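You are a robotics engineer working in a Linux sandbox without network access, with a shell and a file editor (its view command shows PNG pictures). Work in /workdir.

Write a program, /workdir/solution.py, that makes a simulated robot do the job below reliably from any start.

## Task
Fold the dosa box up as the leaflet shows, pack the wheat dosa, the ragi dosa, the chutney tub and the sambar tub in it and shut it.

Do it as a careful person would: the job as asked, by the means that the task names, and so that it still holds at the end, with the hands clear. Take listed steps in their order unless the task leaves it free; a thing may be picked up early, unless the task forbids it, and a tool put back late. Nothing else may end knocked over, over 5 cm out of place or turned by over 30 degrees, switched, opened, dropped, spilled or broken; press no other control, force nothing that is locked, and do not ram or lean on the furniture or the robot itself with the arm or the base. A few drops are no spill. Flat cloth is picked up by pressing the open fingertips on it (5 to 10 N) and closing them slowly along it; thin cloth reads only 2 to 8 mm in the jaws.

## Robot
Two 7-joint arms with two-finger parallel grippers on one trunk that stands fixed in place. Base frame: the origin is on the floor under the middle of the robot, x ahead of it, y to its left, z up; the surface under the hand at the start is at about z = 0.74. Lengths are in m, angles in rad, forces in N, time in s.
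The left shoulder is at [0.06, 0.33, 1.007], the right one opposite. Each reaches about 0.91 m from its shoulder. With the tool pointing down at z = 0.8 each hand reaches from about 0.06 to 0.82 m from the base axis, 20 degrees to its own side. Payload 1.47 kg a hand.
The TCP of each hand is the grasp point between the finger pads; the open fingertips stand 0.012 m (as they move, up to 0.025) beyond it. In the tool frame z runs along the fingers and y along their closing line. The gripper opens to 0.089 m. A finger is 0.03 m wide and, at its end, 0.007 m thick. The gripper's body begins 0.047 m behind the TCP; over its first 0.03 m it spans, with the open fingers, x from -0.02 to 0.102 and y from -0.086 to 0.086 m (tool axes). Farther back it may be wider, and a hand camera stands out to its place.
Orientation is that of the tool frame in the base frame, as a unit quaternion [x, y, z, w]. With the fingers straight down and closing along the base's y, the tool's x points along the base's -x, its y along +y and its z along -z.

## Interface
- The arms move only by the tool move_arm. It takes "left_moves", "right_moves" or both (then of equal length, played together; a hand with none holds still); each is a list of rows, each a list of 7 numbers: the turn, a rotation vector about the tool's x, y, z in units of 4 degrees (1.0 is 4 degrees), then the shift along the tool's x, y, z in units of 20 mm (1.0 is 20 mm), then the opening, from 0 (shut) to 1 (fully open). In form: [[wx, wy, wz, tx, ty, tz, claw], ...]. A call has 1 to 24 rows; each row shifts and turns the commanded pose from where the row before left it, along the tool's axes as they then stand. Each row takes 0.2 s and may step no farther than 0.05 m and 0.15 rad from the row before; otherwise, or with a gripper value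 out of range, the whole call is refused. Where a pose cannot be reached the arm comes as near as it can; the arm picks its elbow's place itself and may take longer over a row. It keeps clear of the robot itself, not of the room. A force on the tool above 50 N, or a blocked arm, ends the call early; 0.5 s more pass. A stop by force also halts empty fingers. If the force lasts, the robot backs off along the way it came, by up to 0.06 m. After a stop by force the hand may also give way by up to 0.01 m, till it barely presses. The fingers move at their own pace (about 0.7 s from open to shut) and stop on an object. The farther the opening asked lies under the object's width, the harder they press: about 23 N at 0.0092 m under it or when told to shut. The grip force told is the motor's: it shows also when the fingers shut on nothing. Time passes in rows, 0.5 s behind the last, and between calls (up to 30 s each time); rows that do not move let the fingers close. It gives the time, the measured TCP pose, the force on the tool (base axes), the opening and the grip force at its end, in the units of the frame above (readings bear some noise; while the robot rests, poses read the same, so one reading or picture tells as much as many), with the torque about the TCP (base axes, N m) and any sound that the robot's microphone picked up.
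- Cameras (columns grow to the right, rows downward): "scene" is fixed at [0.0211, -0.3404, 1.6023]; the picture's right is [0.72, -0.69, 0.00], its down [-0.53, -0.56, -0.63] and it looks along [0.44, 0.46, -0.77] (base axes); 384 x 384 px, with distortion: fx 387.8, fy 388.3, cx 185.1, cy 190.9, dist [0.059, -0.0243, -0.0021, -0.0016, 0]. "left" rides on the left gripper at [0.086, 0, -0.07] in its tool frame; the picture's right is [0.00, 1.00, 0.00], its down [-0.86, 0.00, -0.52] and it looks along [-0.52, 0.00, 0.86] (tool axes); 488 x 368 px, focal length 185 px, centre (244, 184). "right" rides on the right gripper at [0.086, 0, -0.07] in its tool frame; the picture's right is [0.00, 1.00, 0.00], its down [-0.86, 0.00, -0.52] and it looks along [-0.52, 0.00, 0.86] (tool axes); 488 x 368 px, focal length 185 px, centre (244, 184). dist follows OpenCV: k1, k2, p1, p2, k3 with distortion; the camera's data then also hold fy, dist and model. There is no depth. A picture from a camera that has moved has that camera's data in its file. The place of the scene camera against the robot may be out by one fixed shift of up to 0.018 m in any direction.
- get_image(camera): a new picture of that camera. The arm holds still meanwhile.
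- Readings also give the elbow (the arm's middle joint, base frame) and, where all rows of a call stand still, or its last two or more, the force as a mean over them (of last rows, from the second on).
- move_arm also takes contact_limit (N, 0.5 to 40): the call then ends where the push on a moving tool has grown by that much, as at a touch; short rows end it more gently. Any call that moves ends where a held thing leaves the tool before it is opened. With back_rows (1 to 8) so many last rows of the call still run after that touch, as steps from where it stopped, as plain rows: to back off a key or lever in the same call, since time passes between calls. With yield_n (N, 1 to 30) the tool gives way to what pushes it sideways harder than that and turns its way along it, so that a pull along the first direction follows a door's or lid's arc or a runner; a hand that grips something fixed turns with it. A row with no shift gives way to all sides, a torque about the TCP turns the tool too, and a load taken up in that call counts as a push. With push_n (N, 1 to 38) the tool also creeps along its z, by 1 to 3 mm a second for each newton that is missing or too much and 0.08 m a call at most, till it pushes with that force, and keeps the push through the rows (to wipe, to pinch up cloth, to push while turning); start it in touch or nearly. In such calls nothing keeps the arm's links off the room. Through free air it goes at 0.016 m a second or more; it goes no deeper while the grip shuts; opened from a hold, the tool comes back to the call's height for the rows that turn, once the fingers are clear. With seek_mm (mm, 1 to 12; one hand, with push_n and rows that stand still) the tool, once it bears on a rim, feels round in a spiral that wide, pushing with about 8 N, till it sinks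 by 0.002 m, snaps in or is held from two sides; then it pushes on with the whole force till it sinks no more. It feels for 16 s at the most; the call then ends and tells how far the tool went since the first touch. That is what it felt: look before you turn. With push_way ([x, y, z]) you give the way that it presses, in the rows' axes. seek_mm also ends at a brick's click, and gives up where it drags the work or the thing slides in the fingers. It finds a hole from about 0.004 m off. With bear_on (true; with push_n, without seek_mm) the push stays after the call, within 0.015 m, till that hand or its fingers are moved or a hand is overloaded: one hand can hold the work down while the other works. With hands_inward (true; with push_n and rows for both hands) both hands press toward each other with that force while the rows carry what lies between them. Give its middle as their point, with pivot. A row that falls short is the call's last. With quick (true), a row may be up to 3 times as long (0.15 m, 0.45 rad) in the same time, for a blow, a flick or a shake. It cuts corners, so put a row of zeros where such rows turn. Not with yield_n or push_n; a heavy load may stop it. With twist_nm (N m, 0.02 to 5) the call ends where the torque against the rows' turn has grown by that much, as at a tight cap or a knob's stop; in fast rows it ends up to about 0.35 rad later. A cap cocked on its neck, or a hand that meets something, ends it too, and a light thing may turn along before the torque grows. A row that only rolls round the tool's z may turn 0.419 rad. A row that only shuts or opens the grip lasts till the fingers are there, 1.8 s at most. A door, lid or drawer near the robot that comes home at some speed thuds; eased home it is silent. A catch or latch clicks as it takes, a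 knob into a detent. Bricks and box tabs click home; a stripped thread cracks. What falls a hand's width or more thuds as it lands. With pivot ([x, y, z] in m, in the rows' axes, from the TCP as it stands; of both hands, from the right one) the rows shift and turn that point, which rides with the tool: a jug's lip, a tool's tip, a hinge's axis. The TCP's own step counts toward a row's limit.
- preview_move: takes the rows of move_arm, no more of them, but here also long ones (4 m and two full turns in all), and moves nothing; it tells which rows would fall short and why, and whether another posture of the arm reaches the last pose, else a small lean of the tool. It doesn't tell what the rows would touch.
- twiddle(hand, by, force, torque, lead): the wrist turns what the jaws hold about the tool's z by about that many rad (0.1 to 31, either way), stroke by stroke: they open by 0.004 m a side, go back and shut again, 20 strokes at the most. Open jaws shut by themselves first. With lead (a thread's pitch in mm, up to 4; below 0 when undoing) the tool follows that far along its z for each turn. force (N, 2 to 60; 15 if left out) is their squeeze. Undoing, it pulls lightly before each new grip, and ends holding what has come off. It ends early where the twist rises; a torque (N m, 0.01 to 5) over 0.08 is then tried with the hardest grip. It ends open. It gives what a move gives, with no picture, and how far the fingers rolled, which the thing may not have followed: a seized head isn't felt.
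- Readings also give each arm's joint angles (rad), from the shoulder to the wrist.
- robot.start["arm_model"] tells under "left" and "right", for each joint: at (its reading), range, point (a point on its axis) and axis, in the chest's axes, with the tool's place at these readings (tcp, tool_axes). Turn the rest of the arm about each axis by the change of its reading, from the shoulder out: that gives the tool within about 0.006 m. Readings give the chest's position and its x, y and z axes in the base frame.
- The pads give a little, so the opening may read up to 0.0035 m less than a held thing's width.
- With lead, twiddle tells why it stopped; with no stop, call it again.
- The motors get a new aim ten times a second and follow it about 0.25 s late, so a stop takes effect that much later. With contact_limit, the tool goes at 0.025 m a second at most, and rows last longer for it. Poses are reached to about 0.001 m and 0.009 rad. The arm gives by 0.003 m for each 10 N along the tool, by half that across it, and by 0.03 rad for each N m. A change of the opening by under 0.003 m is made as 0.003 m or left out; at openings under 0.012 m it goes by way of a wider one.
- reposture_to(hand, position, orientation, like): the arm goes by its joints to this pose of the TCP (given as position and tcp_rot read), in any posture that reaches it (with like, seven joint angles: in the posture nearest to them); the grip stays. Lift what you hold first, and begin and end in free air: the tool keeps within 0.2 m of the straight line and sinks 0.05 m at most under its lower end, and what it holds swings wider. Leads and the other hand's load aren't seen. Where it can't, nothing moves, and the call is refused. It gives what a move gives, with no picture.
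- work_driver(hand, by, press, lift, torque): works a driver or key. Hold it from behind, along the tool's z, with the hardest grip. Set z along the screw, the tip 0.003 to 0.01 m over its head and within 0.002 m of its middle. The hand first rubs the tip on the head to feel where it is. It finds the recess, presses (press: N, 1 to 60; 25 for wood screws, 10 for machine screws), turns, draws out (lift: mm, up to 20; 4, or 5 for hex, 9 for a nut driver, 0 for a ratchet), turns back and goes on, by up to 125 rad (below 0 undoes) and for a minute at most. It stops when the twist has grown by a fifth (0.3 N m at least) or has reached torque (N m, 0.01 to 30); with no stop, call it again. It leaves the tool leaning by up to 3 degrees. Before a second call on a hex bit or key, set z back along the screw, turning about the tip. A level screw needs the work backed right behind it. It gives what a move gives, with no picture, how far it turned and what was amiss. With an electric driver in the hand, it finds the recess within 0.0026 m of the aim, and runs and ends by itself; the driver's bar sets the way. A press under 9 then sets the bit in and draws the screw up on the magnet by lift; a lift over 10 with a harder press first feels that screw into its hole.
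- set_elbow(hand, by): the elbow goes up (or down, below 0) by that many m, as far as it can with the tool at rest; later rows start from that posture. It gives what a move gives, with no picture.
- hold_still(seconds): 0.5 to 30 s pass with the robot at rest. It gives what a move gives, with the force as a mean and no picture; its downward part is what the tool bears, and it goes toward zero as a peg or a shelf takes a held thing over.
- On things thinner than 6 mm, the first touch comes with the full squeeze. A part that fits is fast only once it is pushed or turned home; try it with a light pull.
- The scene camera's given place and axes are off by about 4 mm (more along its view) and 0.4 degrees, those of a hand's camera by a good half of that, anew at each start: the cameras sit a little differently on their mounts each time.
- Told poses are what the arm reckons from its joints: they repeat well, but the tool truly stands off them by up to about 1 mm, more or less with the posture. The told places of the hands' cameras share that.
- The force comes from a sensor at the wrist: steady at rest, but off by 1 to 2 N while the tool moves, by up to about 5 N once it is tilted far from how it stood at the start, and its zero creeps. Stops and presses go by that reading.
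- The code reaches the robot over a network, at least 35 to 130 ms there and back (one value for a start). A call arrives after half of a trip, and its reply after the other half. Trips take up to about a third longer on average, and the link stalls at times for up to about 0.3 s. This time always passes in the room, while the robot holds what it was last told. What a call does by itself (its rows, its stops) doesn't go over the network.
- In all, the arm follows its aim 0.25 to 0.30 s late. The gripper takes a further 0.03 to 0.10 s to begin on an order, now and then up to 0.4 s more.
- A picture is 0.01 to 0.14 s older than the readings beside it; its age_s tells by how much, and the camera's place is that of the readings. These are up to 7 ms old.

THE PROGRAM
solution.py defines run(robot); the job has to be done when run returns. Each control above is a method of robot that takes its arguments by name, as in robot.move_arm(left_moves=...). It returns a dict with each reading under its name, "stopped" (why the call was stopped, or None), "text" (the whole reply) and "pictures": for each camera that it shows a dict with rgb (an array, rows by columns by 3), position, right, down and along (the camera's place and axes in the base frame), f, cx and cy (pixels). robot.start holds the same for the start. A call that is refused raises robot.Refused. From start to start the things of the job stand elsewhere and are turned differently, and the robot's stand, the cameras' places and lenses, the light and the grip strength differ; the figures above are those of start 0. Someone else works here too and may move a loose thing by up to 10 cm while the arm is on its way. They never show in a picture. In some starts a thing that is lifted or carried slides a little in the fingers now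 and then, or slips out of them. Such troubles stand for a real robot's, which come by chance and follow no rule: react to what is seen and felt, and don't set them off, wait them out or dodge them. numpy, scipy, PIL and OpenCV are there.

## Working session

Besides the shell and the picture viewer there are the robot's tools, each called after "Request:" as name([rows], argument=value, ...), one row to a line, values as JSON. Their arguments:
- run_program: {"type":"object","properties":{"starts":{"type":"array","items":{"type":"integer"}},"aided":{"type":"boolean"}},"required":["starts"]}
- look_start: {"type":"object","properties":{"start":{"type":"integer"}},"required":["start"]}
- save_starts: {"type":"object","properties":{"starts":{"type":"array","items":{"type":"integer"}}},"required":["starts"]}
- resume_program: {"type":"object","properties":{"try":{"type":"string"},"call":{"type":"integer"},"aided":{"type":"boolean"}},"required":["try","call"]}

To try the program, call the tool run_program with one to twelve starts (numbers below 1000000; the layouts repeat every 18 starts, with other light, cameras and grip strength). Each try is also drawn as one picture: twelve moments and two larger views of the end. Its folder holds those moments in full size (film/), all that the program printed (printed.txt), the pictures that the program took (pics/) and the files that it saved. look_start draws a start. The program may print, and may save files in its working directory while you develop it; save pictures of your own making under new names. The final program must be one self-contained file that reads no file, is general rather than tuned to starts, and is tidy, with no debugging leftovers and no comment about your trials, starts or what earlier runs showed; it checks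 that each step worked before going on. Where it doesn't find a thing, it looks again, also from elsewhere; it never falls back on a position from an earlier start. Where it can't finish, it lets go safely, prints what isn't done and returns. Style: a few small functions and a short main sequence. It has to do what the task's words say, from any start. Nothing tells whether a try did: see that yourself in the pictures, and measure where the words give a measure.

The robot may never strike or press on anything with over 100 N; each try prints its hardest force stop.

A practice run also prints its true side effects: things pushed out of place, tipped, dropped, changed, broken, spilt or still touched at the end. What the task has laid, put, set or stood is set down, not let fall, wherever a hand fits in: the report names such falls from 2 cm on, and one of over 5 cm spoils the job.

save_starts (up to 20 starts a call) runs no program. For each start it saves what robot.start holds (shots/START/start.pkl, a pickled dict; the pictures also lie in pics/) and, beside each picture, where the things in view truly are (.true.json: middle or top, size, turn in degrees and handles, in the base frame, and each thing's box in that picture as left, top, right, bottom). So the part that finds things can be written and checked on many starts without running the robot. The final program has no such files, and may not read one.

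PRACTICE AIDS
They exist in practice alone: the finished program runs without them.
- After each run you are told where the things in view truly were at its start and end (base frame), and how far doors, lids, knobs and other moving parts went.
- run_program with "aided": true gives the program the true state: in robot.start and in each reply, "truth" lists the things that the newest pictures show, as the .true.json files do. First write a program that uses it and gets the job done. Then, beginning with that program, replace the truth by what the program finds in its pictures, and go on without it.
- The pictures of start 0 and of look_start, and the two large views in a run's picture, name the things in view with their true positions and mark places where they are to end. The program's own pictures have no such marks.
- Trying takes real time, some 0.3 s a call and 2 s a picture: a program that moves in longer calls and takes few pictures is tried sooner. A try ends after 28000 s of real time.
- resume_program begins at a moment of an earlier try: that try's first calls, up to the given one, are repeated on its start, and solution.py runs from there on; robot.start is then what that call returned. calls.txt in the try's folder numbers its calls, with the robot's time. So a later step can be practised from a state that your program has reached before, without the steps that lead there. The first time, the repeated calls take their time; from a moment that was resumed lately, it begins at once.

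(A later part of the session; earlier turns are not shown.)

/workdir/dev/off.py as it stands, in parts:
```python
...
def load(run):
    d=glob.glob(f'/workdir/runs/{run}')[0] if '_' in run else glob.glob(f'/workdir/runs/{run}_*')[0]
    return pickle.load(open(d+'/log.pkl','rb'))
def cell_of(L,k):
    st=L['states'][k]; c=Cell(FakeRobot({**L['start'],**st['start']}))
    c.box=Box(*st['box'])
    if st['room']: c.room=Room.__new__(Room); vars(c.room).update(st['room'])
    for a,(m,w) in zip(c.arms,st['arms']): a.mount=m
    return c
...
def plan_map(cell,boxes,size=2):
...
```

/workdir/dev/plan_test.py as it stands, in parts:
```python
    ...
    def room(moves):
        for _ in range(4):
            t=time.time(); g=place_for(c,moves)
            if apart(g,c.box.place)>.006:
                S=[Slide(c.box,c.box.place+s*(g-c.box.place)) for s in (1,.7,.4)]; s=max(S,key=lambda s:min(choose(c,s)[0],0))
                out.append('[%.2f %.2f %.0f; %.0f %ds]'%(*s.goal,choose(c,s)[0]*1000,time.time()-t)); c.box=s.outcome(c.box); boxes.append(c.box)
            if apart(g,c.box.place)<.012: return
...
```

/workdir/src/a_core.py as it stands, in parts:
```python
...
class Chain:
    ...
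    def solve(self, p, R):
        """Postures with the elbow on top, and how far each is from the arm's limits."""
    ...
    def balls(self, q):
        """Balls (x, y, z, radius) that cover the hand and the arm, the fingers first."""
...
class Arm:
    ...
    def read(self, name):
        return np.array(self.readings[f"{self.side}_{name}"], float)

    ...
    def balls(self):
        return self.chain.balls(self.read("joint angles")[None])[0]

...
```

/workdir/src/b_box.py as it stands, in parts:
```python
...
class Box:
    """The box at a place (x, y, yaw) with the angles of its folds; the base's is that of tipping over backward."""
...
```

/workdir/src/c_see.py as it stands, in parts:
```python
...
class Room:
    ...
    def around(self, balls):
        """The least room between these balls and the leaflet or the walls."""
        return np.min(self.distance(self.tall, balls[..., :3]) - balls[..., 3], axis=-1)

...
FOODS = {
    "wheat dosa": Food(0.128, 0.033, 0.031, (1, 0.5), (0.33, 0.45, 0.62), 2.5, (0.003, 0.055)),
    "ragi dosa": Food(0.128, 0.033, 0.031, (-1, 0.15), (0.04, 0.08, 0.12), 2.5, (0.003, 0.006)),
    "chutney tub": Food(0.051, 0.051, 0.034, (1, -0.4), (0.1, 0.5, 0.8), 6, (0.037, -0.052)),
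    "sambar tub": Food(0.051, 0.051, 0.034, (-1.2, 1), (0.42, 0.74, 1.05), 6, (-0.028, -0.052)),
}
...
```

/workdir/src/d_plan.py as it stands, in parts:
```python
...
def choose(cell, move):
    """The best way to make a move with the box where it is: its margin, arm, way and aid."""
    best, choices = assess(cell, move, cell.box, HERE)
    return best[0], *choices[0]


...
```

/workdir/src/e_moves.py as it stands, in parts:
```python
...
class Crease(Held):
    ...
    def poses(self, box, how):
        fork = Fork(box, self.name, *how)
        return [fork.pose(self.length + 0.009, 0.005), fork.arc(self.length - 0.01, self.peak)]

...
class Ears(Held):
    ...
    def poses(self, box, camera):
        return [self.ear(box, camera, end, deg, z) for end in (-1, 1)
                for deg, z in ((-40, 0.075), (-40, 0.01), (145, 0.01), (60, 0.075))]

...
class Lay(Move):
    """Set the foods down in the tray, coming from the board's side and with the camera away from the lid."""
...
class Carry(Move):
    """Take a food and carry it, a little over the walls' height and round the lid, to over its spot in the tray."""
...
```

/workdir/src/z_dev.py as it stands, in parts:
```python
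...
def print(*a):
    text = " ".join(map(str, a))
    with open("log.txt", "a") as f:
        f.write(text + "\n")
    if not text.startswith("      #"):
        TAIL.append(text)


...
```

```bash
cd /workdir && cat > /tmp/t.py <<'E'
exec(open('/workdir/dev/off.py').read())
L=load('053_start10'); c=cell_of(L,2); c.box=Box((.53,.10,-150),{**c.box.folds,'back wall':33,'left wing':88,'right wing':88,'flap':60}); arm=c.arms[1]
print(arm.chain.range, choose(c,Lay(arm)))
for n,f in FOODS.items():
    T=[p['truth'][n] for p in L['pics'] if n in p['truth']][0]
    m=Carry(arm,c.box,f,np.r_[T['centre'][:2],.75],T['yaw']); print(n,np.round(m.ways[:3]))
    for how in m.ways[:2]:
        P=m.poses(c.box,how); q,l=arm.chain.solve(np.array([p.p for p in P]),np.array([p.R for p in P])); print('  ',l.round(3),q[:,6].round(1),c.room.around(arm.chain.balls(q)).round(3))
cv2.imwrite('/tmp/m.png',plan_map(c,[c.box],3))
E
python /tmp/t.py
```

```text
[[-3.05433  3.05433]
 [-2.02458  2.05949]
 [-3.05433  3.05433]
 [-0.05236  3.15905]
 [-3.05433  3.05433]
 [-1.65806  3.10669]
 [-3.05433  3.05433]] (np.float64(-0.008650541290684068), <__main__.Arm object at 0x7f04c0ffc190>, -90, None)
wheat dosa [[  12.   18.]
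 [ 192. -162.]
 [ 192.  198.]]
   [0.043 0.068 0.075 0.08  0.08 ] [-0.3 -0.3  0.1 -0.1  0.1] [-0.081 -0.088 -0.019 -0.019  0.029]
   [0.026 0.026 0.075 0.08  0.08 ] [ 2.8  2.8 -1.5 -0.1  0.1] [-0.082 -0.088 -0.019 -0.019  0.029]
ragi dosa [[   7.   23.]
 [ 187. -157.]
 [ 187.  203.]]
   [0.041 0.066 0.077 0.08  0.072] [-0.1 -0.1  0.1 -0.1  0.2] [-0.075 -0.056 -0.018 -0.019  0.047]
   [-0.011 -0.011  0.077  0.08   0.072] [ 3.1  3.1 -1.5 -0.1  0.2] [-0.075 -0.056 -0.018 -0.019  0.047]
chutney tub [[ 30.   0.]
 [  0.  30.]
 [ 60. -30.]]
   [0.032 0.061 0.076 0.08  0.09 ] [-0.3 -0.3 -0.1 -0.1  0.3] [-0.052 -0.051 -0.019 -0.019  0.067]
   [0.032 0.061 0.076 0.08  0.09 ] [ 0.3  0.3  0.2 -0.1  0.3] [-0.052 -0.051 -0.019 -0.019  0.067]
sambar tub [[ 30.   0.]
 [  0.  30.]
 [ 60. -30.]]
   [0.049 0.072 0.085 0.08  0.028] [-0.3 -0.3 -0.1 -0.1  0.3] [-0.061 -0.051 -0.015 -0.019  0.047]
   [0.049 0.072 0.085 0.08  0.028] [ 0.2  0.2  0.2 -0.1  0.3] [-0.061 -0.051 -0.015 -0.019  0.047]
```

View /tmp/m.png

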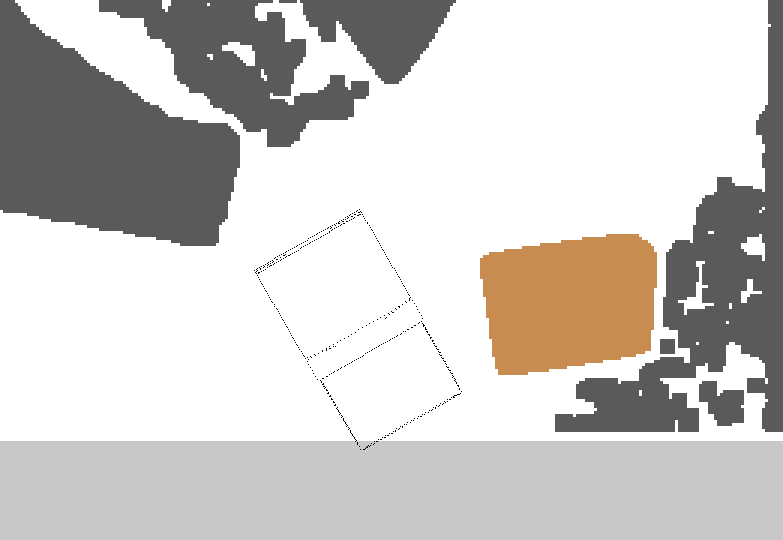

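```bash
cd /workdir && wc -l src/*.py && cat build.py && ls runs | tail -20
```

```text
  242 src/a_core.py
   91 src/b_box.py
  328 src/c_see.py
  174 src/d_plan.py
  491 src/e_moves.py
  299 src/g_job.py
  190 src/z_dev.py
 1815 total
#!/usr/bin/env python
"""build.py final | build.py [cheat] [verbose] [last=K] [from=RUN:K]"""
import sys,glob,pickle,zlib,base64
a=sys.argv[1:]; kv=dict(x.split('=') for x in a if '=' in x)
s=''.join(open(f).read() for f in sorted(glob.glob('/workdir/src/[a-m]_*.py')))
if 'final' not in a:
    state,first=None,0
    if 'from' in kv:
        r,first=kv['from'].split(':'); first=int(first)
        d=glob.glob(f'/workdir/runs/{r}' if '_' in r else f'/workdir/runs/{r}_*')[0]
        st=pickle.load(open(glob.glob(d+'/**/log.pkl',recursive=True)[0],'rb'))['states'][first]
        if 'at' in kv:
            k,n=map(int,kv['at'].split(':')); LL=pickle.load(open(d+'/log.pkl','rb'))
            st={**st,'box':LL['log'][k]['post'],'n':n}
        state=base64.b64encode(zlib.compress(pickle.dumps(st))).decode(); print('resume',d.split('/')[-1],'call',st['n'])
    s+=f"\n\nCHEAT, VERBOSE, FIRST, LAST = {'cheat' in a}, {'verbose' in a}, {first}, {kv.get('last',99)}\nSTATE = {state!r}\n"+open('/workdir/src/z_dev.py').read()
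if 'script' in kv: s+='\n\n'+open(kv['script']).read()
open('/workdir/solution.py','w').write(s)
compile(s,'solution.py','exec')
048_start7
049_start7
050_start7
051_start7
052_start0
052_start3
052_start8
052_start9
053_start0
053_start1
053_start10
053_start11
053_start12
053_start14
053_start15
053_start16
053_start2
053_start4
053_start8
053_start9
```

```bash
cd /workdir && cat src/a_core.py src/b_box.py
```

```text
"""Fold the dosa box as its leaflet shows, pack the two dosas and the two tubs, and shut it.

Box axes: u runs from the front wall toward the lid, v to its left, z up from the table.
Lengths are in metres; angles are in degrees, except those of the joints.
"""
import re
from collections import namedtuple
from itertools import product

import cv2
import numpy as np
from scipy.ndimage import distance_transform_edt, map_coordinates
from scipy.optimize import least_squares
from scipy.spatial.transform import Rotation as Rot

TABLE, CARD, BOARD, FULL = 0.7403, 0.003, 0.01, 0.089
X, Y, Z = np.eye(3)
LEVEL = X + Y

Pose = namedtuple("Pose", "p R w", defaults=(None, None, None))  # TCP, tool axes, opening
STAY = Pose()


class Trouble(Exception):
    """A step did not go as it should."""


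# ---------------------------------------------------------------- geometry

def unit(v):
    return v / np.maximum(np.linalg.norm(v, axis=-1, keepdims=True), 1e-12)


def sin(deg):
    return np.sin(np.radians(deg))


def cos(deg):
    return np.cos(np.radians(deg))


def heading(deg):
    return np.array([cos(deg), sin(deg), 0.0])


def rot(axis, deg):
    x, y, z = axis
    K = np.array([[0, -z, y], [z, 0, -x], [-y, x, 0]])
    return np.eye(3) + np.multiply.outer(sin(deg), K) + np.multiply.outer(1 - cos(deg), K @ K)


def attitude(camera, lean_to=0.0, lean=0.0):
    """Fingers down, the camera's side toward one heading, the wrist leaning toward another."""
    return rot(heading(lean_to + 90), lean) @ rot(Z, camera) @ rot(X, 180)


def tip(w):
    """How far the fingertips stand beyond the TCP at this opening."""
    return np.sqrt(0.055 ** 2 - (w / 2 - 0.0089) ** 2) - 0.03004


def tips_at(point, R, w, x=0.0, y=0.0):
    """The pose that puts a spot (x, y) of the fingertips' plane on a point."""
    return Pose(point - R @ [x, y, tip(w)], R, w)


def gap(a, b):
    """The least room between two sets of balls (x, y, z, radius)."""
    apart = np.linalg.norm(a[..., :, None, :3] - b[..., None, :, :3], axis=-1)
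    return (apart - a[..., :, None, 3] - b[..., None, :, 3]).min(axis=(-1, -2))


# ---------------------------------------------------------------- the arms

class Chain:
    """An arm's geometry; all methods take many postures at once."""

    HAND = np.array([(0, 0, 0, 0.035), (0, 0.035, -0.06, 0.04), (0, -0.035, -0.06, 0.04),
                     (0, 0, -0.115, 0.06), (0.08, 0, -0.08, 0.04), (0.045, 0, -0.13, 0.035),
                     (0, 0, -0.2, 0.058)])
    LINKS = ((0, 3, 0.065, 4), (3, 4, 0.06, 7), (4, 6, 0.06, 2))

    def __init__(self, start, side):
        model, chest = start["arm_model"][side], np.array(start["chest axes"])
        points = np.array(model["point"] + [model["tcp"]]) @ chest + start["chest position"]
        self.shoulder, self.links = points[0], np.diff(points, axis=0)
        self.axes = unit(np.array(model["axis"]) @ chest)
        self.tool = (np.array(model["tool_axes"]) @ chest).T
        self.at, self.range = np.array(model["at"]), np.array(model["range"])
        self.span = np.linalg.norm(np.diff(points[[0, 3, 4]], axis=0), axis=1).sum()

    def forward(self, q):
        """The joints' places with the TCP as the last, the joints' axes and the tool's axes."""
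        R = np.tile(np.eye(3), (len(q), 1, 1))
        points, axes = [R[:, 0] * 0 + self.shoulder], []
        for axis, link, angle in zip(self.axes, self.links, np.degrees(q - self.at).T):
            axes.append(R @ axis)
            R = R @ rot(axis, angle)
            points.append(points[-1] + R @ link)
        return np.stack(points, 1), np.stack(axes, 1), R @ self.tool

    def solve(self, p, R):
        """Postures with the elbow on top, and how far each is from the arm's limits."""
        sense, moved = np.sign(self.axes[0, 2]), [0, 1, 3, 4, 5, 6]
        bearing = np.arctan2(*(p - self.shoulder).T[1::-1])
        q = np.tile([0, 0.3, 0, 1.5, 0, 1.2, 0], (len(p), 1))
        q[:, 0], q[:, 6] = sense * bearing, sense * (bearing - np.arctan2(R[:, 1, 0], R[:, 0, 0]))
        for _ in range(10):
            points, axes, tool = self.forward(q)
            miss = np.c_[p - points[:, 7], 0.15 * np.cross(tool, R, axis=1).sum(2)]
            J = np.concatenate([np.cross(axes, points[:, 7:] - points[:, :7]), 0.3 * axes], 2)[:, moved]
            change = np.linalg.solve(J @ J.transpose(0, 2, 1) + 2e-4 * np.eye(6), J @ miss[..., None])[..., 0]
            q[:, moved] += change / np.maximum(1, np.abs(change).max(1, keepdims=True) / 0.5)
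            q[:, 3] = np.clip(q[:, 3], 0.5, 3.1)
        q = (q + np.pi) % (2 * np.pi) - np.pi
        angles = np.c_[q - self.range[:, 0], self.range[:, 1] - q, q[:, 5] - 0.2].min(1)
        stretch = self.span - 0.015 - np.linalg.norm(points[:, 4] - self.shoulder, axis=1)
        return q, np.minimum(0.15 * angles - 0.01, stretch) - 10 * np.linalg.norm(miss, axis=1)

    def balls(self, q):
        """Balls (x, y, z, radius) that cover the hand and the arm, the fingers first."""
        points, _, tool = self.forward(q)
        parts = [(points[:, 7] + tool @ ball[:3], ball[3]) for ball in self.HAND]
        parts += [(points[:, a] + t * (points[:, b] - points[:, a]), radius)
                  for a, b, radius, n in self.LINKS for t in np.linspace(0, 1, n)]
        parts += [(points[:, 0] - down * Z, 0.07) for down in (0.1, 0.2)]
        return np.stack([np.c_[p, np.full(len(q), radius)] for p, radius in parts], 1)


def rows_of(start, way, step):
    """The poses, one for each row, that lead through these waypoints."""
    poses = [start]
    for goal in way:
        now = poses[-1]
        goal = Pose(*(a if b is None else b for a, b in zip(now, goal)))
        turn = Rot.from_matrix(now.R.T @ goal.R).as_rotvec()
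        n = max(1, int(np.ceil(max(np.linalg.norm(goal.p - now.p) / step, np.linalg.norm(turn) / 0.14) - 1e-6)))
        poses += [Pose(now.p + t * (goal.p - now.p), now.R @ Rot.from_rotvec(t * turn).as_matrix(),
                       now.w + t * (goal.w - now.w)) for t in np.arange(1, n + 1) / n]
    return poses[1:]


def row(a, b):
    turn = Rot.from_matrix(a.R.T @ b.R).as_rotvec(degrees=True)
    return np.r_[turn / 4, a.R.T @ (b.p - a.p) / 0.02, np.clip(b.w / FULL, 0, 1)].tolist()


class Arm:
    """One arm with its hand. Both arms share one dict of the newest readings."""

    def __init__(self, robot, readings, side):
        self.robot, self.readings, self.side = robot, readings, side
        self.chain = Chain(robot.start, side)
        self.aim = self.pose()
        self.give, self.slips = None, 0
        self.mount, self.white = np.zeros(6), None
        self.other = None

    def read(self, name):
        return np.array(self.readings[f"{self.side}_{name}"], float)

    def pose(self):
        return Pose(self.read("position"), Rot.from_quat(self.read("tcp_rot")).as_matrix(),
                    float(self.read("grip_width")))

    def force(self):
        return self.read("ft_force")

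    def balls(self):
        return self.chain.balls(self.read("joint angles")[None])[0]

    def call(self, control, **arguments):
        try:
            reply = getattr(self.robot, control)(**arguments)
        except self.robot.Refused as refusal:
            raise Trouble(f"the robot refused a call ({refusal})") from refusal
        clicks = "".join(re.findall(r"heard:.*", reply["text"])).count("click")
        self.readings.update(reply, clicks=self.readings.get("clicks", 0) + clicks)
        return self.readings

    def wait(self, seconds):
        self.call("hold_still", seconds=seconds)

    def sync(self):
        self.aim = self.pose()._replace(w=self.aim.w)

    def run(self, *way, step=0.04, carrying=False, **options):
        """Move through the waypoints; gives the reason if the move ended early."""
        poses = rows_of(self.aim, way, step)
        while poses:
            part = poses[:24]
            rows = [row(a, b) for a, b in zip([self.aim] + part, part)]
            reply = self.call("move_arm", **{self.side + "_moves": rows}, **options)
            self.aim = part[-1]
            why = reply["stopped"] or ("a row fell short" if "short" in reply["text"] else None)
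            if why:
                self.sync()
                self.slips += "left the tool" in why
                if carrying or "left the tool" not in why:
                    return why
                done = max(int(re.search(r"row (\d+)", why).group(1)) - 1, 0)
                poses = rows_of(self.aim, poses[done:], step * 1.01)
            else:
                poses = poses[24:]
        return None

    def go(self, *way, **options):
        """Move through the waypoints, all of them."""
        why = self.run(*way, **options)
        if why:
            raise Trouble(f"the {self.side} hand was held up: {why}")

    def reposture(self, q):
        if np.abs(q - self.read("joint angles")).max() > 0.03:
            points, _, tool = self.chain.forward(q[None])
            self.call("reposture_to", hand=self.side, position=points[0, 7].tolist(),
                      orientation=Rot.from_matrix(tool[0]).as_quat().tolist(), like=q.tolist())
            self.sync()

    def by(self, *shifts, **options):
        self.go(*[Pose(self.aim.p + shift) for shift in shifts], **options)

    def bear(self, against):
        """Press the card onto the table and keep pressing, braced against a push on it."""
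        p, R, _ = self.aim
        slant = (0.42 * unit((self.chain.shoulder - p) * LEVEL) - 0.2 * R[:, 2]) * LEVEL - Z
        self.give = -0.011 * slant
        self.go(*[STAY] * 8, push_n=33 / np.linalg.norm(slant), push_way=list(R.T @ unit(slant)), bear_on=True)
        for _ in range(3):
            off = (self.force() - against) * LEVEL
            if np.linalg.norm(off) < 2.5 and self.force()[2] > 25:
                break
            self.give -= 0.0004 * off
            self.go(Pose(self.aim.p + 0.0004 * off), STAY, STAY, push_n=33, push_way=list(R.T @ -Z), bear_on=True)

    def unbear(self):
        """Ease off the way the arm has given, so that the card stays where it is."""
        if self.give is not None:
            give, self.give = self.give, None
            self.sync()
            self.by(give / 2, give, give + 0.004 * Z, give + 0.05 * Z, step=0.02)
            self.sync()


# ---------------------------------------------------------------- the box

Panel = namedtuple("Panel", "parent hinge out outline")  # as it lies in the flat blank
SIDE, END, WALL = 0.1015, 0.0865, 0.048  # the base's half width and half length, the walls' height
HALVES = {"left": 1, "right": -1}


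def mirrored(*corners):
    return [*corners, *[(u, -v) for u, v in corners[::-1]]]


PANELS = {
    "base": Panel(None, (END, 0), 180, mirrored((-END, SIDE), (END, SIDE))),
    "front wall": Panel("base", (-END, 0), 180, mirrored((-0.1345, SIDE), (-END, SIDE))),
    "wall top": Panel("front wall", (-0.1345, 0), 180, mirrored((-0.1415, 0.0985), (-0.1345, 0.0985))),
    "inner wall": Panel("wall top", (-0.1415, 0), 180, mirrored(
        (-0.1877, 0.039), (-0.1905, 0.04), (-0.1905, 0.072), (-0.1877, 0.073), (-0.1877, 0.0962), (-0.1415, 0.0985))),
    "back wall": Panel("base", (END, 0), 0, mirrored((END, SIDE), (0.1345, SIDE))),
    "lid": Panel("back wall", (0.1345, 0), 0, mirrored((0.1345, 0.0965), (0.297, 0.0965))),
    "flap": Panel("lid", (0.297, 0), 0, mirrored((0.297, 0.0925), (0.3375, 0.0805))),
}
for half, g in HALVES.items():
    for name, parent, hinge, out, outline in (
            ("side", "base", (0, SIDE), 90, ((-0.0835, SIDE), (0.083, SIDE), (0.083, 0.15), (-0.0835, 0.15))),
            ("front ear", half + " side", (-0.0835, 0), 180,
             ((-0.0835, 0.105), (-0.1425, 0.105), (-0.1425, 0.138), (-0.1225, 0.148), (-0.0835, 0.148))),
            ("back ear", half + " side", (0.083, 0), 0,
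             ((0.083, 0.105), (0.138, 0.105), (0.138, 0.138), (0.118, 0.148), (0.083, 0.148))),
            ("wing", "lid", (0.2275, 0.0965), 90,
             ((0.14, 0.0965), (0.147, 0.1125), (0.16, 0.125), (0.181, 0.1365), (0.277, 0.1365), (0.292, 0.0965)))):
        PANELS[f"{half} {name}"] = Panel(parent, (hinge[0], g * hinge[1]), g * out, [(u, g * v) for u, v in outline])


class Box:
    """The box at a place (x, y, yaw) with the angles of its folds; the base's is that of tipping over backward."""

    def __init__(self, place=(0, 0, 0), folds=()):
        self.place, self.folds = np.array(place, float), dict(folds)
        self.o, self.R = np.r_[self.place[:2], TABLE], rot(Z, self.place[2])

    def at(self, u, v, z):
        return self.o + self.R @ [u, v, z]

    def attitude(self, camera, lean_to=0.0, lean=0.0):
        return self.R @ attitude(camera, lean_to, lean)

    def folded(self, folds):
        return Box(self.place, {**self.folds, **dict(folds)})

    def can_slide(self):
        """Whether a side stands up by which to take it."""
        return any(self.folds.get(half + " side", 0) > 70 for half in HALVES)

    def frames(self):
        """For each panel the turn and the shift that take it from the flat blank to where it is."""
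        frames = {None: (self.R, self.o)}
        for name, panel in PANELS.items():
            R, shift = frames[panel.parent]
            turn = rot(heading(panel.out - 90), self.folds[name]) if self.folds.get(name) else np.eye(3)
            hinge = np.r_[panel.hinge, CARD / 2]
            frames[name] = R @ turn, shift + R @ (hinge - turn @ hinge)
        return frames

    def points(self, panels, flat):
        """Where points of the flat blank are, each on the panel of that number."""
        turns, shifts = map(np.array, zip(*list(self.frames().values())[1:]))
        return np.einsum("nij,nj->ni", turns[panels], flat) + shifts[panels]

    def rim(self):
        return self.points(RIM.panel, RIM.point)

    def balls(self):
        return np.c_[self.rim()[::3], np.zeros(len(RIM.panel[::3]))]


def sample_rims():
    """Points round each panel: its number, the point, the rim's direction and whether it is a cut edge."""
    samples = []
    for number, (name, panel) in enumerate(PANELS.items()):
        corners = np.c_[panel.outline, np.full(len(panel.outline), CARD / 2)]
        creases = [p for other, p in PANELS.items() if other == name != "base" or p.parent == name]
        for a, b in zip(corners, np.roll(corners, -1, 0)):
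            cut = all(np.abs(([a, b] - np.r_[p.hinge, 0]) @ heading(p.out)).max() > 0.001 for p in creases)
            n = max(1, round(np.linalg.norm(b - a) / 0.007))
            samples += [(number, a + (k + 0.5) / n * (b - a), unit(b - a), cut) for k in range(n)]
    return namedtuple("Rim", "panel point along cut")(*map(np.array, zip(*samples)))


RIM = sample_rims()
```

```bash
cd /workdir && cat src/c_see.py
```

```text
# ---------------------------------------------------------------- seeing

TABLE_COLOUR = np.array([0.846, 1, 0.926])  # as against white card


def white_of(rgb):
    """The colour that white card has in this picture, judged by the green table."""
    pixels, white = cv2.blur(rgb, (5, 5))[::3, ::3].reshape(-1, 3), np.ones(3)
    for _ in range(8):
        r, g, b = (pixels / white).T
        table = (g * g > 1.14 * r * b) & (np.abs(np.log(r / b)) < 0.45) & (pixels[:, 1] > 30)
        white = np.median(pixels[table] / pixels[table, 1:2], axis=0) / TABLE_COLOUR
    return white


class View:
    """A hand camera's picture, split into the colour measures that tell the things apart."""

    def __init__(self, arm):
        picture = arm.call("get_image", camera=arm.side)["pictures"][arm.side]
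        self.arm, self.eye = arm, np.array(picture["position"])
        self.axes = np.array([picture[k] for k in ("right", "down", "along")])
        self.f, self.centre = picture["f"], np.array([picture["cx"], picture["cy"]])
        rgb = cv2.GaussianBlur(picture["rgb"].astype(np.float32), (0, 0), 0.7) + 4
        self.shape = rgb.shape[:2]
        if arm.white is None:
            arm.white = white_of(rgb)
        r, g, b = np.moveaxis(rgb / arm.white * arm.white.mean(), 2, 0)
        self.light, self.green, self.brown = g, 2 * g - r - b, r - b
        self.tint, self.warmth = np.log(g * g / r / b), np.log(r / b)
        self.table = ((cv2.blur(self.tint, (3, 3)) > 0.125) & (np.abs(self.warmth) < 0.4)).astype(np.float32)
        p, R, w = arm.pose()
        fingers = np.array([(0, k * y, z, radius) for k in (-1, 1) for y, z, radius in (
            (w / 2 + 0.003, tip(w) - 0.008, 0.018), (w / 2 + 0.007, tip(w) - 0.03, 0.02),
            (w / 2 + 0.012, tip(w) - 0.055, 0.023), (w / 4 + 0.035, -0.05, 0.025))])
        self.screens = np.r_[np.c_[p + fingers[:, :3] @ R.T, fingers[:, 3]], arm.other.balls()]

    def frame(self):
        """The camera's place and axes, put right by what is known of its mount."""
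        axes = Rot.from_rotvec(self.arm.mount[3:]).as_matrix() @ self.axes
        return self.eye + self.arm.mount[:3] @ self.axes, axes

    def pixels(self, points):
        eye, axes = self.frame()
        local = (points - eye) @ axes.T
        return self.f * local[..., :2] / np.maximum(local[..., 2:], 0.01) + self.centre

    def on_plane(self, pixels, z):
        eye, axes = self.frame()
        rays = np.c_[(pixels - self.centre) / self.f, np.ones(len(pixels))] @ axes
        return eye + rays * (z - eye[2]) / np.minimum(rays[:, 2:], -0.05)

    def shows(self, points):
        """Which points lie in the picture, hidden by neither hand."""
        pixels, rays = self.pixels(points), points - self.eye
        inside = np.all((pixels > 3) & (pixels < np.subtract(self.shape[::-1], (4, 55))), axis=1)
        balls = self.screens[:, :3] - self.eye
        nearest = np.clip(rays @ balls.T / np.sum(rays ** 2, 1)[:, None], 0, 1)[..., None] * rays[:, None]
        return inside & np.all(np.linalg.norm(nearest - balls, axis=2) > self.screens[:, 3], axis=1)

    def shadow(self, box):
        """The pixels that the box covers."""
        mask, frames = np.zeros(self.shape, np.uint8), box.frames()
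        for name, panel in PANELS.items():
            R, shift = frames[name]
            corners = np.array([(u, v, z) for u, v in panel.outline for z in (0, CARD)]) @ R.T + shift
            pixels = np.clip(self.pixels(corners), -2e4, 2e4)
            cv2.fillConvexPoly(mask, cv2.convexHull(np.round(pixels * 16).astype(np.int32)), 1, shift=4)
        return mask


def sample(image, pixels, outside=0.0):
    return map_coordinates(image, np.moveaxis(pixels[..., ::-1], -1, 0), order=1, cval=outside)


def rim_in(view, box, chosen):
    """The chosen rim points that show: their numbers, their pixels and the directions across the rim."""
    points = box.rim()[chosen]
    pixels = view.pixels(points)
    along = unit(view.pixels(box.points(RIM.panel, RIM.point + 0.002 * RIM.along)[chosen]) - pixels)
    shown = view.shows(points)
    return np.flatnonzero(chosen)[shown], pixels[shown], along[shown, ::-1] * [1, -1]


def profiles(image, pixels, across, offsets):
    """The image along short lines across a rim."""
    lines = pixels[:, None] + offsets[:, None] * across[:, None]
    along = across[:, None, ::-1] * [1, -1]
    return np.mean([sample(image, lines + k * along) for k in (-1.5, 0, 1.5)], axis=0)


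def outline_marks(view, box, offsets):
    """Rim points that stand against the background, and how well the table begins at each offset from them."""
    numbers, pixels, across = rim_in(view, box, RIM.panel >= 0)
    mask = view.shadow(box).astype(np.float32)
    across = across * np.sign(sample(mask, pixels - 4 * across) - sample(mask, pixels + 4 * across))[:, None]
    faces = np.array([RIM.point[numbers] + k * CARD / 2 * Z for k in (-1, 1)])
    outer = np.argmax([np.sum(view.pixels(box.points(RIM.panel[numbers], f)) * across, 1) for f in faces], axis=0)
    flat = faces[outer, np.arange(len(numbers))]
    pixels = view.pixels(box.points(RIM.panel[numbers], flat))
    keep = sample(mask, pixels + 1.8 * across) < 0.3
    pixels, across = pixels[keep], across[keep]
    rise = profiles(view.green, pixels, across, offsets + 1.2) - profiles(view.green, pixels, across, offsets - 1.2)
    rise *= profiles(view.table, pixels, across, offsets + 3) * (profiles(view.warmth, pixels, across, offsets - 5) < 0.4)
    usual = np.clip(0.075 * profiles(view.light, pixels, across, offsets + 3), 4, 8)
    return RIM.panel[numbers][keep], flat[keep], pixels, across, rise / usual


def edge_marks(view, box, offsets):
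    """Rim points on raised cut edges, and how well the brown flutes show at each offset from them."""
    numbers, pixels, across = rim_in(view, box, RIM.cut & (box.rim()[:, 2] > TABLE + 0.025))
    a, b, c = (profiles(view.brown, pixels, across, offsets + k) for k in (-4, 0, 4))
    return RIM.panel[numbers], RIM.point[numbers], pixels, across, (b - np.maximum(a, c)) / 8


def matches(view, box, reach):
    """The box's rim points that are found within reach: panels, flat points, found pixels and directions."""
    offsets, found = np.arange(-reach, reach + 0.1, 0.25), []
    for marks in (outline_marks, edge_marks):
        panels, flat, pixels, across, strength = marks(view, box, offsets)
        best = np.argmax(strength * (1 - 0.3 * (offsets / reach) ** 2), axis=1)
        good = (strength[np.arange(len(best)), best] > 1) & (np.abs(offsets[best]) < reach)
        found.append([a[good] for a in (panels, flat, pixels + offsets[best, None] * across, across)])
    return [np.concatenate(parts) for parts in zip(*found)]


def fit(views, box, calibrate=False):
    """The box's place and folds, and on request the cameras' mounts, that best explain the pictures."""
    names = [name for name, angle in box.folds.items() if angle % 90 and name != "base"]
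    arms = list({view.arm.side: view.arm for view in views}.values()) if calibrate else []
    guess = np.concatenate([box.place, [box.folds[name] for name in names], np.zeros(6 * len(arms))])
    doubt = np.r_[0.005, 0.005, 2, [2.0] * len(names), [0.002, 0.002, 0.003, 0.004, 0.004, 0.004] * len(arms)]

    def state(x):
        values = guess + x * doubt
        for arm, mount in zip(arms, values[3 + len(names):].reshape(-1, 6)):
            arm.mount = mount
        folds = {**box.folds, **dict(zip(names, values[3:]))}
        if folds.get("base", 0) > 1:
            folds["base"] = folds["back wall"]
        return Box(values[:3], folds)

    def misses(x, found):
        trial = state(x)
        off = np.concatenate([np.sum((view.pixels(trial.points(panels, flat)) - pixels) * across, 1)
                              for view, (panels, flat, pixels, across) in zip(views, found)])
        return np.r_[np.sign(off) * np.sqrt(np.log1p(off ** 2 / loose ** 2)) * loose, x]

    x = np.zeros(len(guess))
    for reach in (12, 6, 3):
        loose = reach / 4
        x = least_squares(misses, x, args=([matches(view, state(x), reach) for view in views],), max_nfev=8).x
    return state(x)


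def agreement(views, box):
    """Of the rim's points that tell for or against the box being there, the share that tells for it."""
    good, bad = 0, 5
    for view in views:
        pixels, across = outline_marks(view, box, np.zeros(1))[2:4]
        solid = sample(view.shadow(box), pixels - 6 * across) > 0
        table_in, table_out = (sample(view.table, pixels + k * across) > 0.5 for k in (-3, 3))
        light_in, light_out = (sample(view.light, pixels + k * across, 1.0) for k in (-3, 3))
        flutes = edge_marks(view, box, np.arange(-1, 1.1))[-1]
        good += np.sum(solid & table_out & ~table_in) + np.sum(flutes.max(1, initial=0) > 1.3)
        bad += np.sum(solid & (table_in | ~table_out & (np.abs(light_out / light_in - 1) < 0.1)))
    return good / (good + bad)


def search(views, box, span):
    """The place within span (x, y, yaw) of the box's at which its outline suits the pictures best."""
    inner, outer = [], []
    for view in views:
        mask = view.shadow(box)
        wide, narrow = cv2.dilate(mask, np.ones((11, 11))), cv2.erode(mask, np.ones((9, 9)))
        for rings, shape in ((inner, narrow), (outer, wide)):
            ring = np.concatenate(cv2.findContours(shape, cv2.RETR_EXTERNAL, cv2.CHAIN_APPROX_NONE)[0])[::8, 0]
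            rings.append((view.on_plane(ring, TABLE) - box.o) @ box.R)

    def scores(places):
        total = 0
        for view, *rings in zip(views, inner, outer):
            card = (1 - view.table) * (np.abs(view.warmth) < 0.3) * (view.light > np.median(view.light[view.table > 0]))
            for ring, image in zip(rings, (card, view.table)):
                pixels = view.pixels(placed(places, ring + TABLE * Z))
                total = total + sample(cv2.blur(image.astype(np.float32), (7, 7)), pixels, 0.3).mean(1)
        return total

    coarse = grid(box.place, span, (0.02, 0.02, 8))
    fine = np.concatenate([grid(place, (0.01, 0.01, 4), (0.005, 0.005, 2)) for place in coarse[np.argsort(-scores(coarse))[:12]]])
    return Box(fine[np.argmax(scores(fine))], box.folds)


def grid(middle, span, step):
    return middle + np.array(list(product(*[np.arange(-round(a / b), round(a / b) + 1) * b for a, b in zip(span, step)])))


def placed(places, points):
    """Points that are given for a box at the origin, for the box at each of these places."""
    return points @ rot(Z, places[:, 2]).transpose(0, 2, 1) + (places * LEVEL)[:, None]


def support(view, box):
    """How much of a picture speaks for the box's rims, less what speaks against them."""
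    total = -0.02 * np.sum(view.table * view.shadow(box))
    for marks in (outline_marks, edge_marks):
        _, _, pixels, _, strength = marks(view, box, np.arange(-1.5, 1.6))
        crowd = np.maximum(1 - np.linalg.norm(pixels[:, None] - pixels, axis=2) / 7, 0).sum(1)
        total += np.sum((np.clip(strength.max(1, initial=0), 0, 1.5) - 0.4) / crowd)
    return total


def scan(views, box, trials):
    """The box with that set of folds which the pictures support best, and how clearly they do."""
    angles = np.array([list(folds.values()) for folds in trials])
    boxes = [box.folded(zip(trials[0], row + 0.01 * (row != 90))) for row in angles]
    merits = np.array([sum(support(view, trial) for view in views) for trial in boxes])
    surprise = np.abs(angles - [box.folds.get(name, 0) for name in trials[0]]).max(1)
    best = np.argmax(merits - np.minimum(surprise / 10, 2))
    return boxes[best], merits[best] - merits[np.abs(angles - angles[best]).max(1) > 15].max(initial=-99)


def blobs(mask, least):
    """The outlines of a mask's patches, the largest first."""
    mask = cv2.morphologyEx(mask.astype(np.uint8), cv2.MORPH_OPEN, np.ones((least, least)))
    return sorted(cv2.findContours(mask, cv2.RETR_EXTERNAL, cv2.CHAIN_APPROX_NONE)[0], key=cv2.contourArea, reverse=True)


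class Room:
    """The table from above: how far each spot is from the board and from what stands tall."""

    CELL = 0.005
    CELLS = grid(np.array([0.55, 0, TABLE]), (0.55, 0.9, 0), (CELL, CELL, 1)).reshape(221, 361, 3)

    def __init__(self, views, box):
        table, wood, covered = np.zeros((3, *self.CELLS.shape[:2]), bool)
        for view in views:
            pixels = view.pixels(self.CELLS)
            shown = view.shows(self.CELLS.reshape(-1, 3)).reshape(table.shape)
            table |= shown & (sample(view.table, pixels) > 0.5)
            wood |= shown & (sample(view.warmth, pixels) > 0.35)
            covered |= sample(cv2.dilate(view.shadow(box), np.ones((9, 9))), pixels) > 0
        self.front = self.CELLS[np.argmax(cv2.erode(table.astype(np.uint8), np.ones((1, 41))).any(1)), 0, 0]
        beyond = self.CELLS[..., 0] > self.front + 0.01
        patches = blobs(wood & ~table & beyond, 3)
        if not patches:
            raise Trouble("the board is not in view")
        board = cv2.fillConvexPoly(np.zeros(table.shape, np.uint8), cv2.convexHull(patches[0]), 1)
        self.board_middle = self.CELLS[board > 0].mean(0)
        tall = beyond & ~table & ~covered & (cv2.dilate(board, np.ones((7, 7))) == 0)
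        tall = cv2.morphologyEx(tall.astype(np.uint8), cv2.MORPH_OPEN, np.ones((5, 5)))
        self.board, self.tall = [(distance_transform_edt(m == 0) - distance_transform_edt(m)) * self.CELL
                                 for m in (board, tall)]

    def distance(self, field, points):
        return sample(field, ((points - self.CELLS[0, 0]) / self.CELL)[..., 1::-1], outside=0.1)

    def around(self, balls):
        """The least room between these balls and the leaflet or the walls."""
        return np.min(self.distance(self.tall, balls[..., :3]) - balls[..., 3], axis=-1)

    def ground(self, points):
        """How far these points are from all else that is on the table."""
        return np.minimum(self.distance(self.board, points), self.distance(self.tall, points)).min(-1)

    def inboard(self, points):
        """How far these points are from the table's front edge."""
        return points[..., 0].min(-1) - self.front


# A food's colour weighs tint and warmth. Its levels are the least that its rim has under glare, the least
# that its core has and the most that a rim can ask for. The grip is in N; the spot is its place in the tray.
Food = namedtuple("Food", "length width height colour levels grip spot")
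FOODS = {
    "wheat dosa": Food(0.128, 0.033, 0.031, (1, 0.5), (0.33, 0.45, 0.62), 2.5, (0.003, 0.055)),
    "ragi dosa": Food(0.128, 0.033, 0.031, (-1, 0.15), (0.04, 0.08, 0.12), 2.5, (0.003, 0.006)),
    "chutney tub": Food(0.051, 0.051, 0.034, (1, -0.4), (0.1, 0.5, 0.8), 6, (0.037, -0.052)),
    "sambar tub": Food(0.051, 0.051, 0.034, (-1.2, 1), (0.42, 0.74, 1.05), 6, (-0.028, -0.052)),
}


def food_outline(view, food, point, turn):
    """The pixels round a lying roll or a standing tub."""
    a = np.arange(0, 360, 20)
    if food.length > food.width:
        ends = [np.c_[a * 0 + k * food.length, food.width * cos(a), food.height * (1 + sin(a))] / 2 for k in (-1, 1)]
    else:
        ends = [np.c_[r * cos(a), r * sin(a), a * 0 + z] for r, z in ((0.42 * food.width, 0), (food.width / 2, food.height))]
    return cv2.convexHull(view.pixels(point + np.concatenate(ends) @ rot(Z, turn).T).astype(np.float32))


def in_tray(box, point):
    return np.all(np.abs((point - box.o) @ box.R)[:2] < (END, SIDE))


def explain(view, food, patch, room, box):
    """How well a food would cover this patch of a picture, and where it would then lie."""
    def middle(outline, z):
        flat = view.on_plane(outline[:, 0], z + food.height / 2)[:, :2].astype(np.float32)
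        (_, size, turn), m = cv2.minAreaRect(flat), cv2.moments(1000 * flat)
        return np.array([m["m10"], m["m01"], 0]) / max(1000 * m["m00"], 1e-9) + z * Z, turn + 90 * (size[1] > size[0])

    spot = middle(patch, TABLE)[0][None]
    if min(room.distance(room.tall, spot)[0], room.inboard(spot), 0.6 - np.linalg.norm(spot - box.o)) < 0:
        return 0, None, None
    under = CARD if in_tray(box, spot[0]) else BOARD if room.distance(room.board, spot)[0] < 0 else 0
    seen, turn = middle(patch, TABLE + under)
    point = 2 * seen - middle(food_outline(view, food, seen, turn), seen[2])[0]
    outline = food_outline(view, food, point, turn)
    shared = cv2.intersectConvexConvex(outline, patch)[0]
    return shared / (cv2.contourArea(outline) + cv2.contourArea(patch) - shared), point, turn


def find_food(view, food, room, box):
    """The middle of a food's underside and the heading of its length, or None."""
    colour = cv2.blur((food.colour[0] * view.tint + food.colour[1] * view.warmth) * (view.light > 22), (5, 5))
    faint, core, strong = food.levels
    found = []
    for level in np.linspace(faint, strong, 10):
        for patch in blobs(colour > level, 4)[:8]:
            hull = cv2.convexHull(patch)
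            if np.mean(colour[cv2.fillConvexPoly(np.zeros(view.shape, np.uint8), hull, 1) > 0] > core) > 0.03:
                overlap, *place = explain(view, food, hull.astype(np.float32), room, box)
                if overlap > 0.7:
                    found.append((overlap - np.interp(level, (faint, core), (0.12, 0)), place))
    return max(found, key=lambda trial: trial[0], default=(0, None))[1]
```

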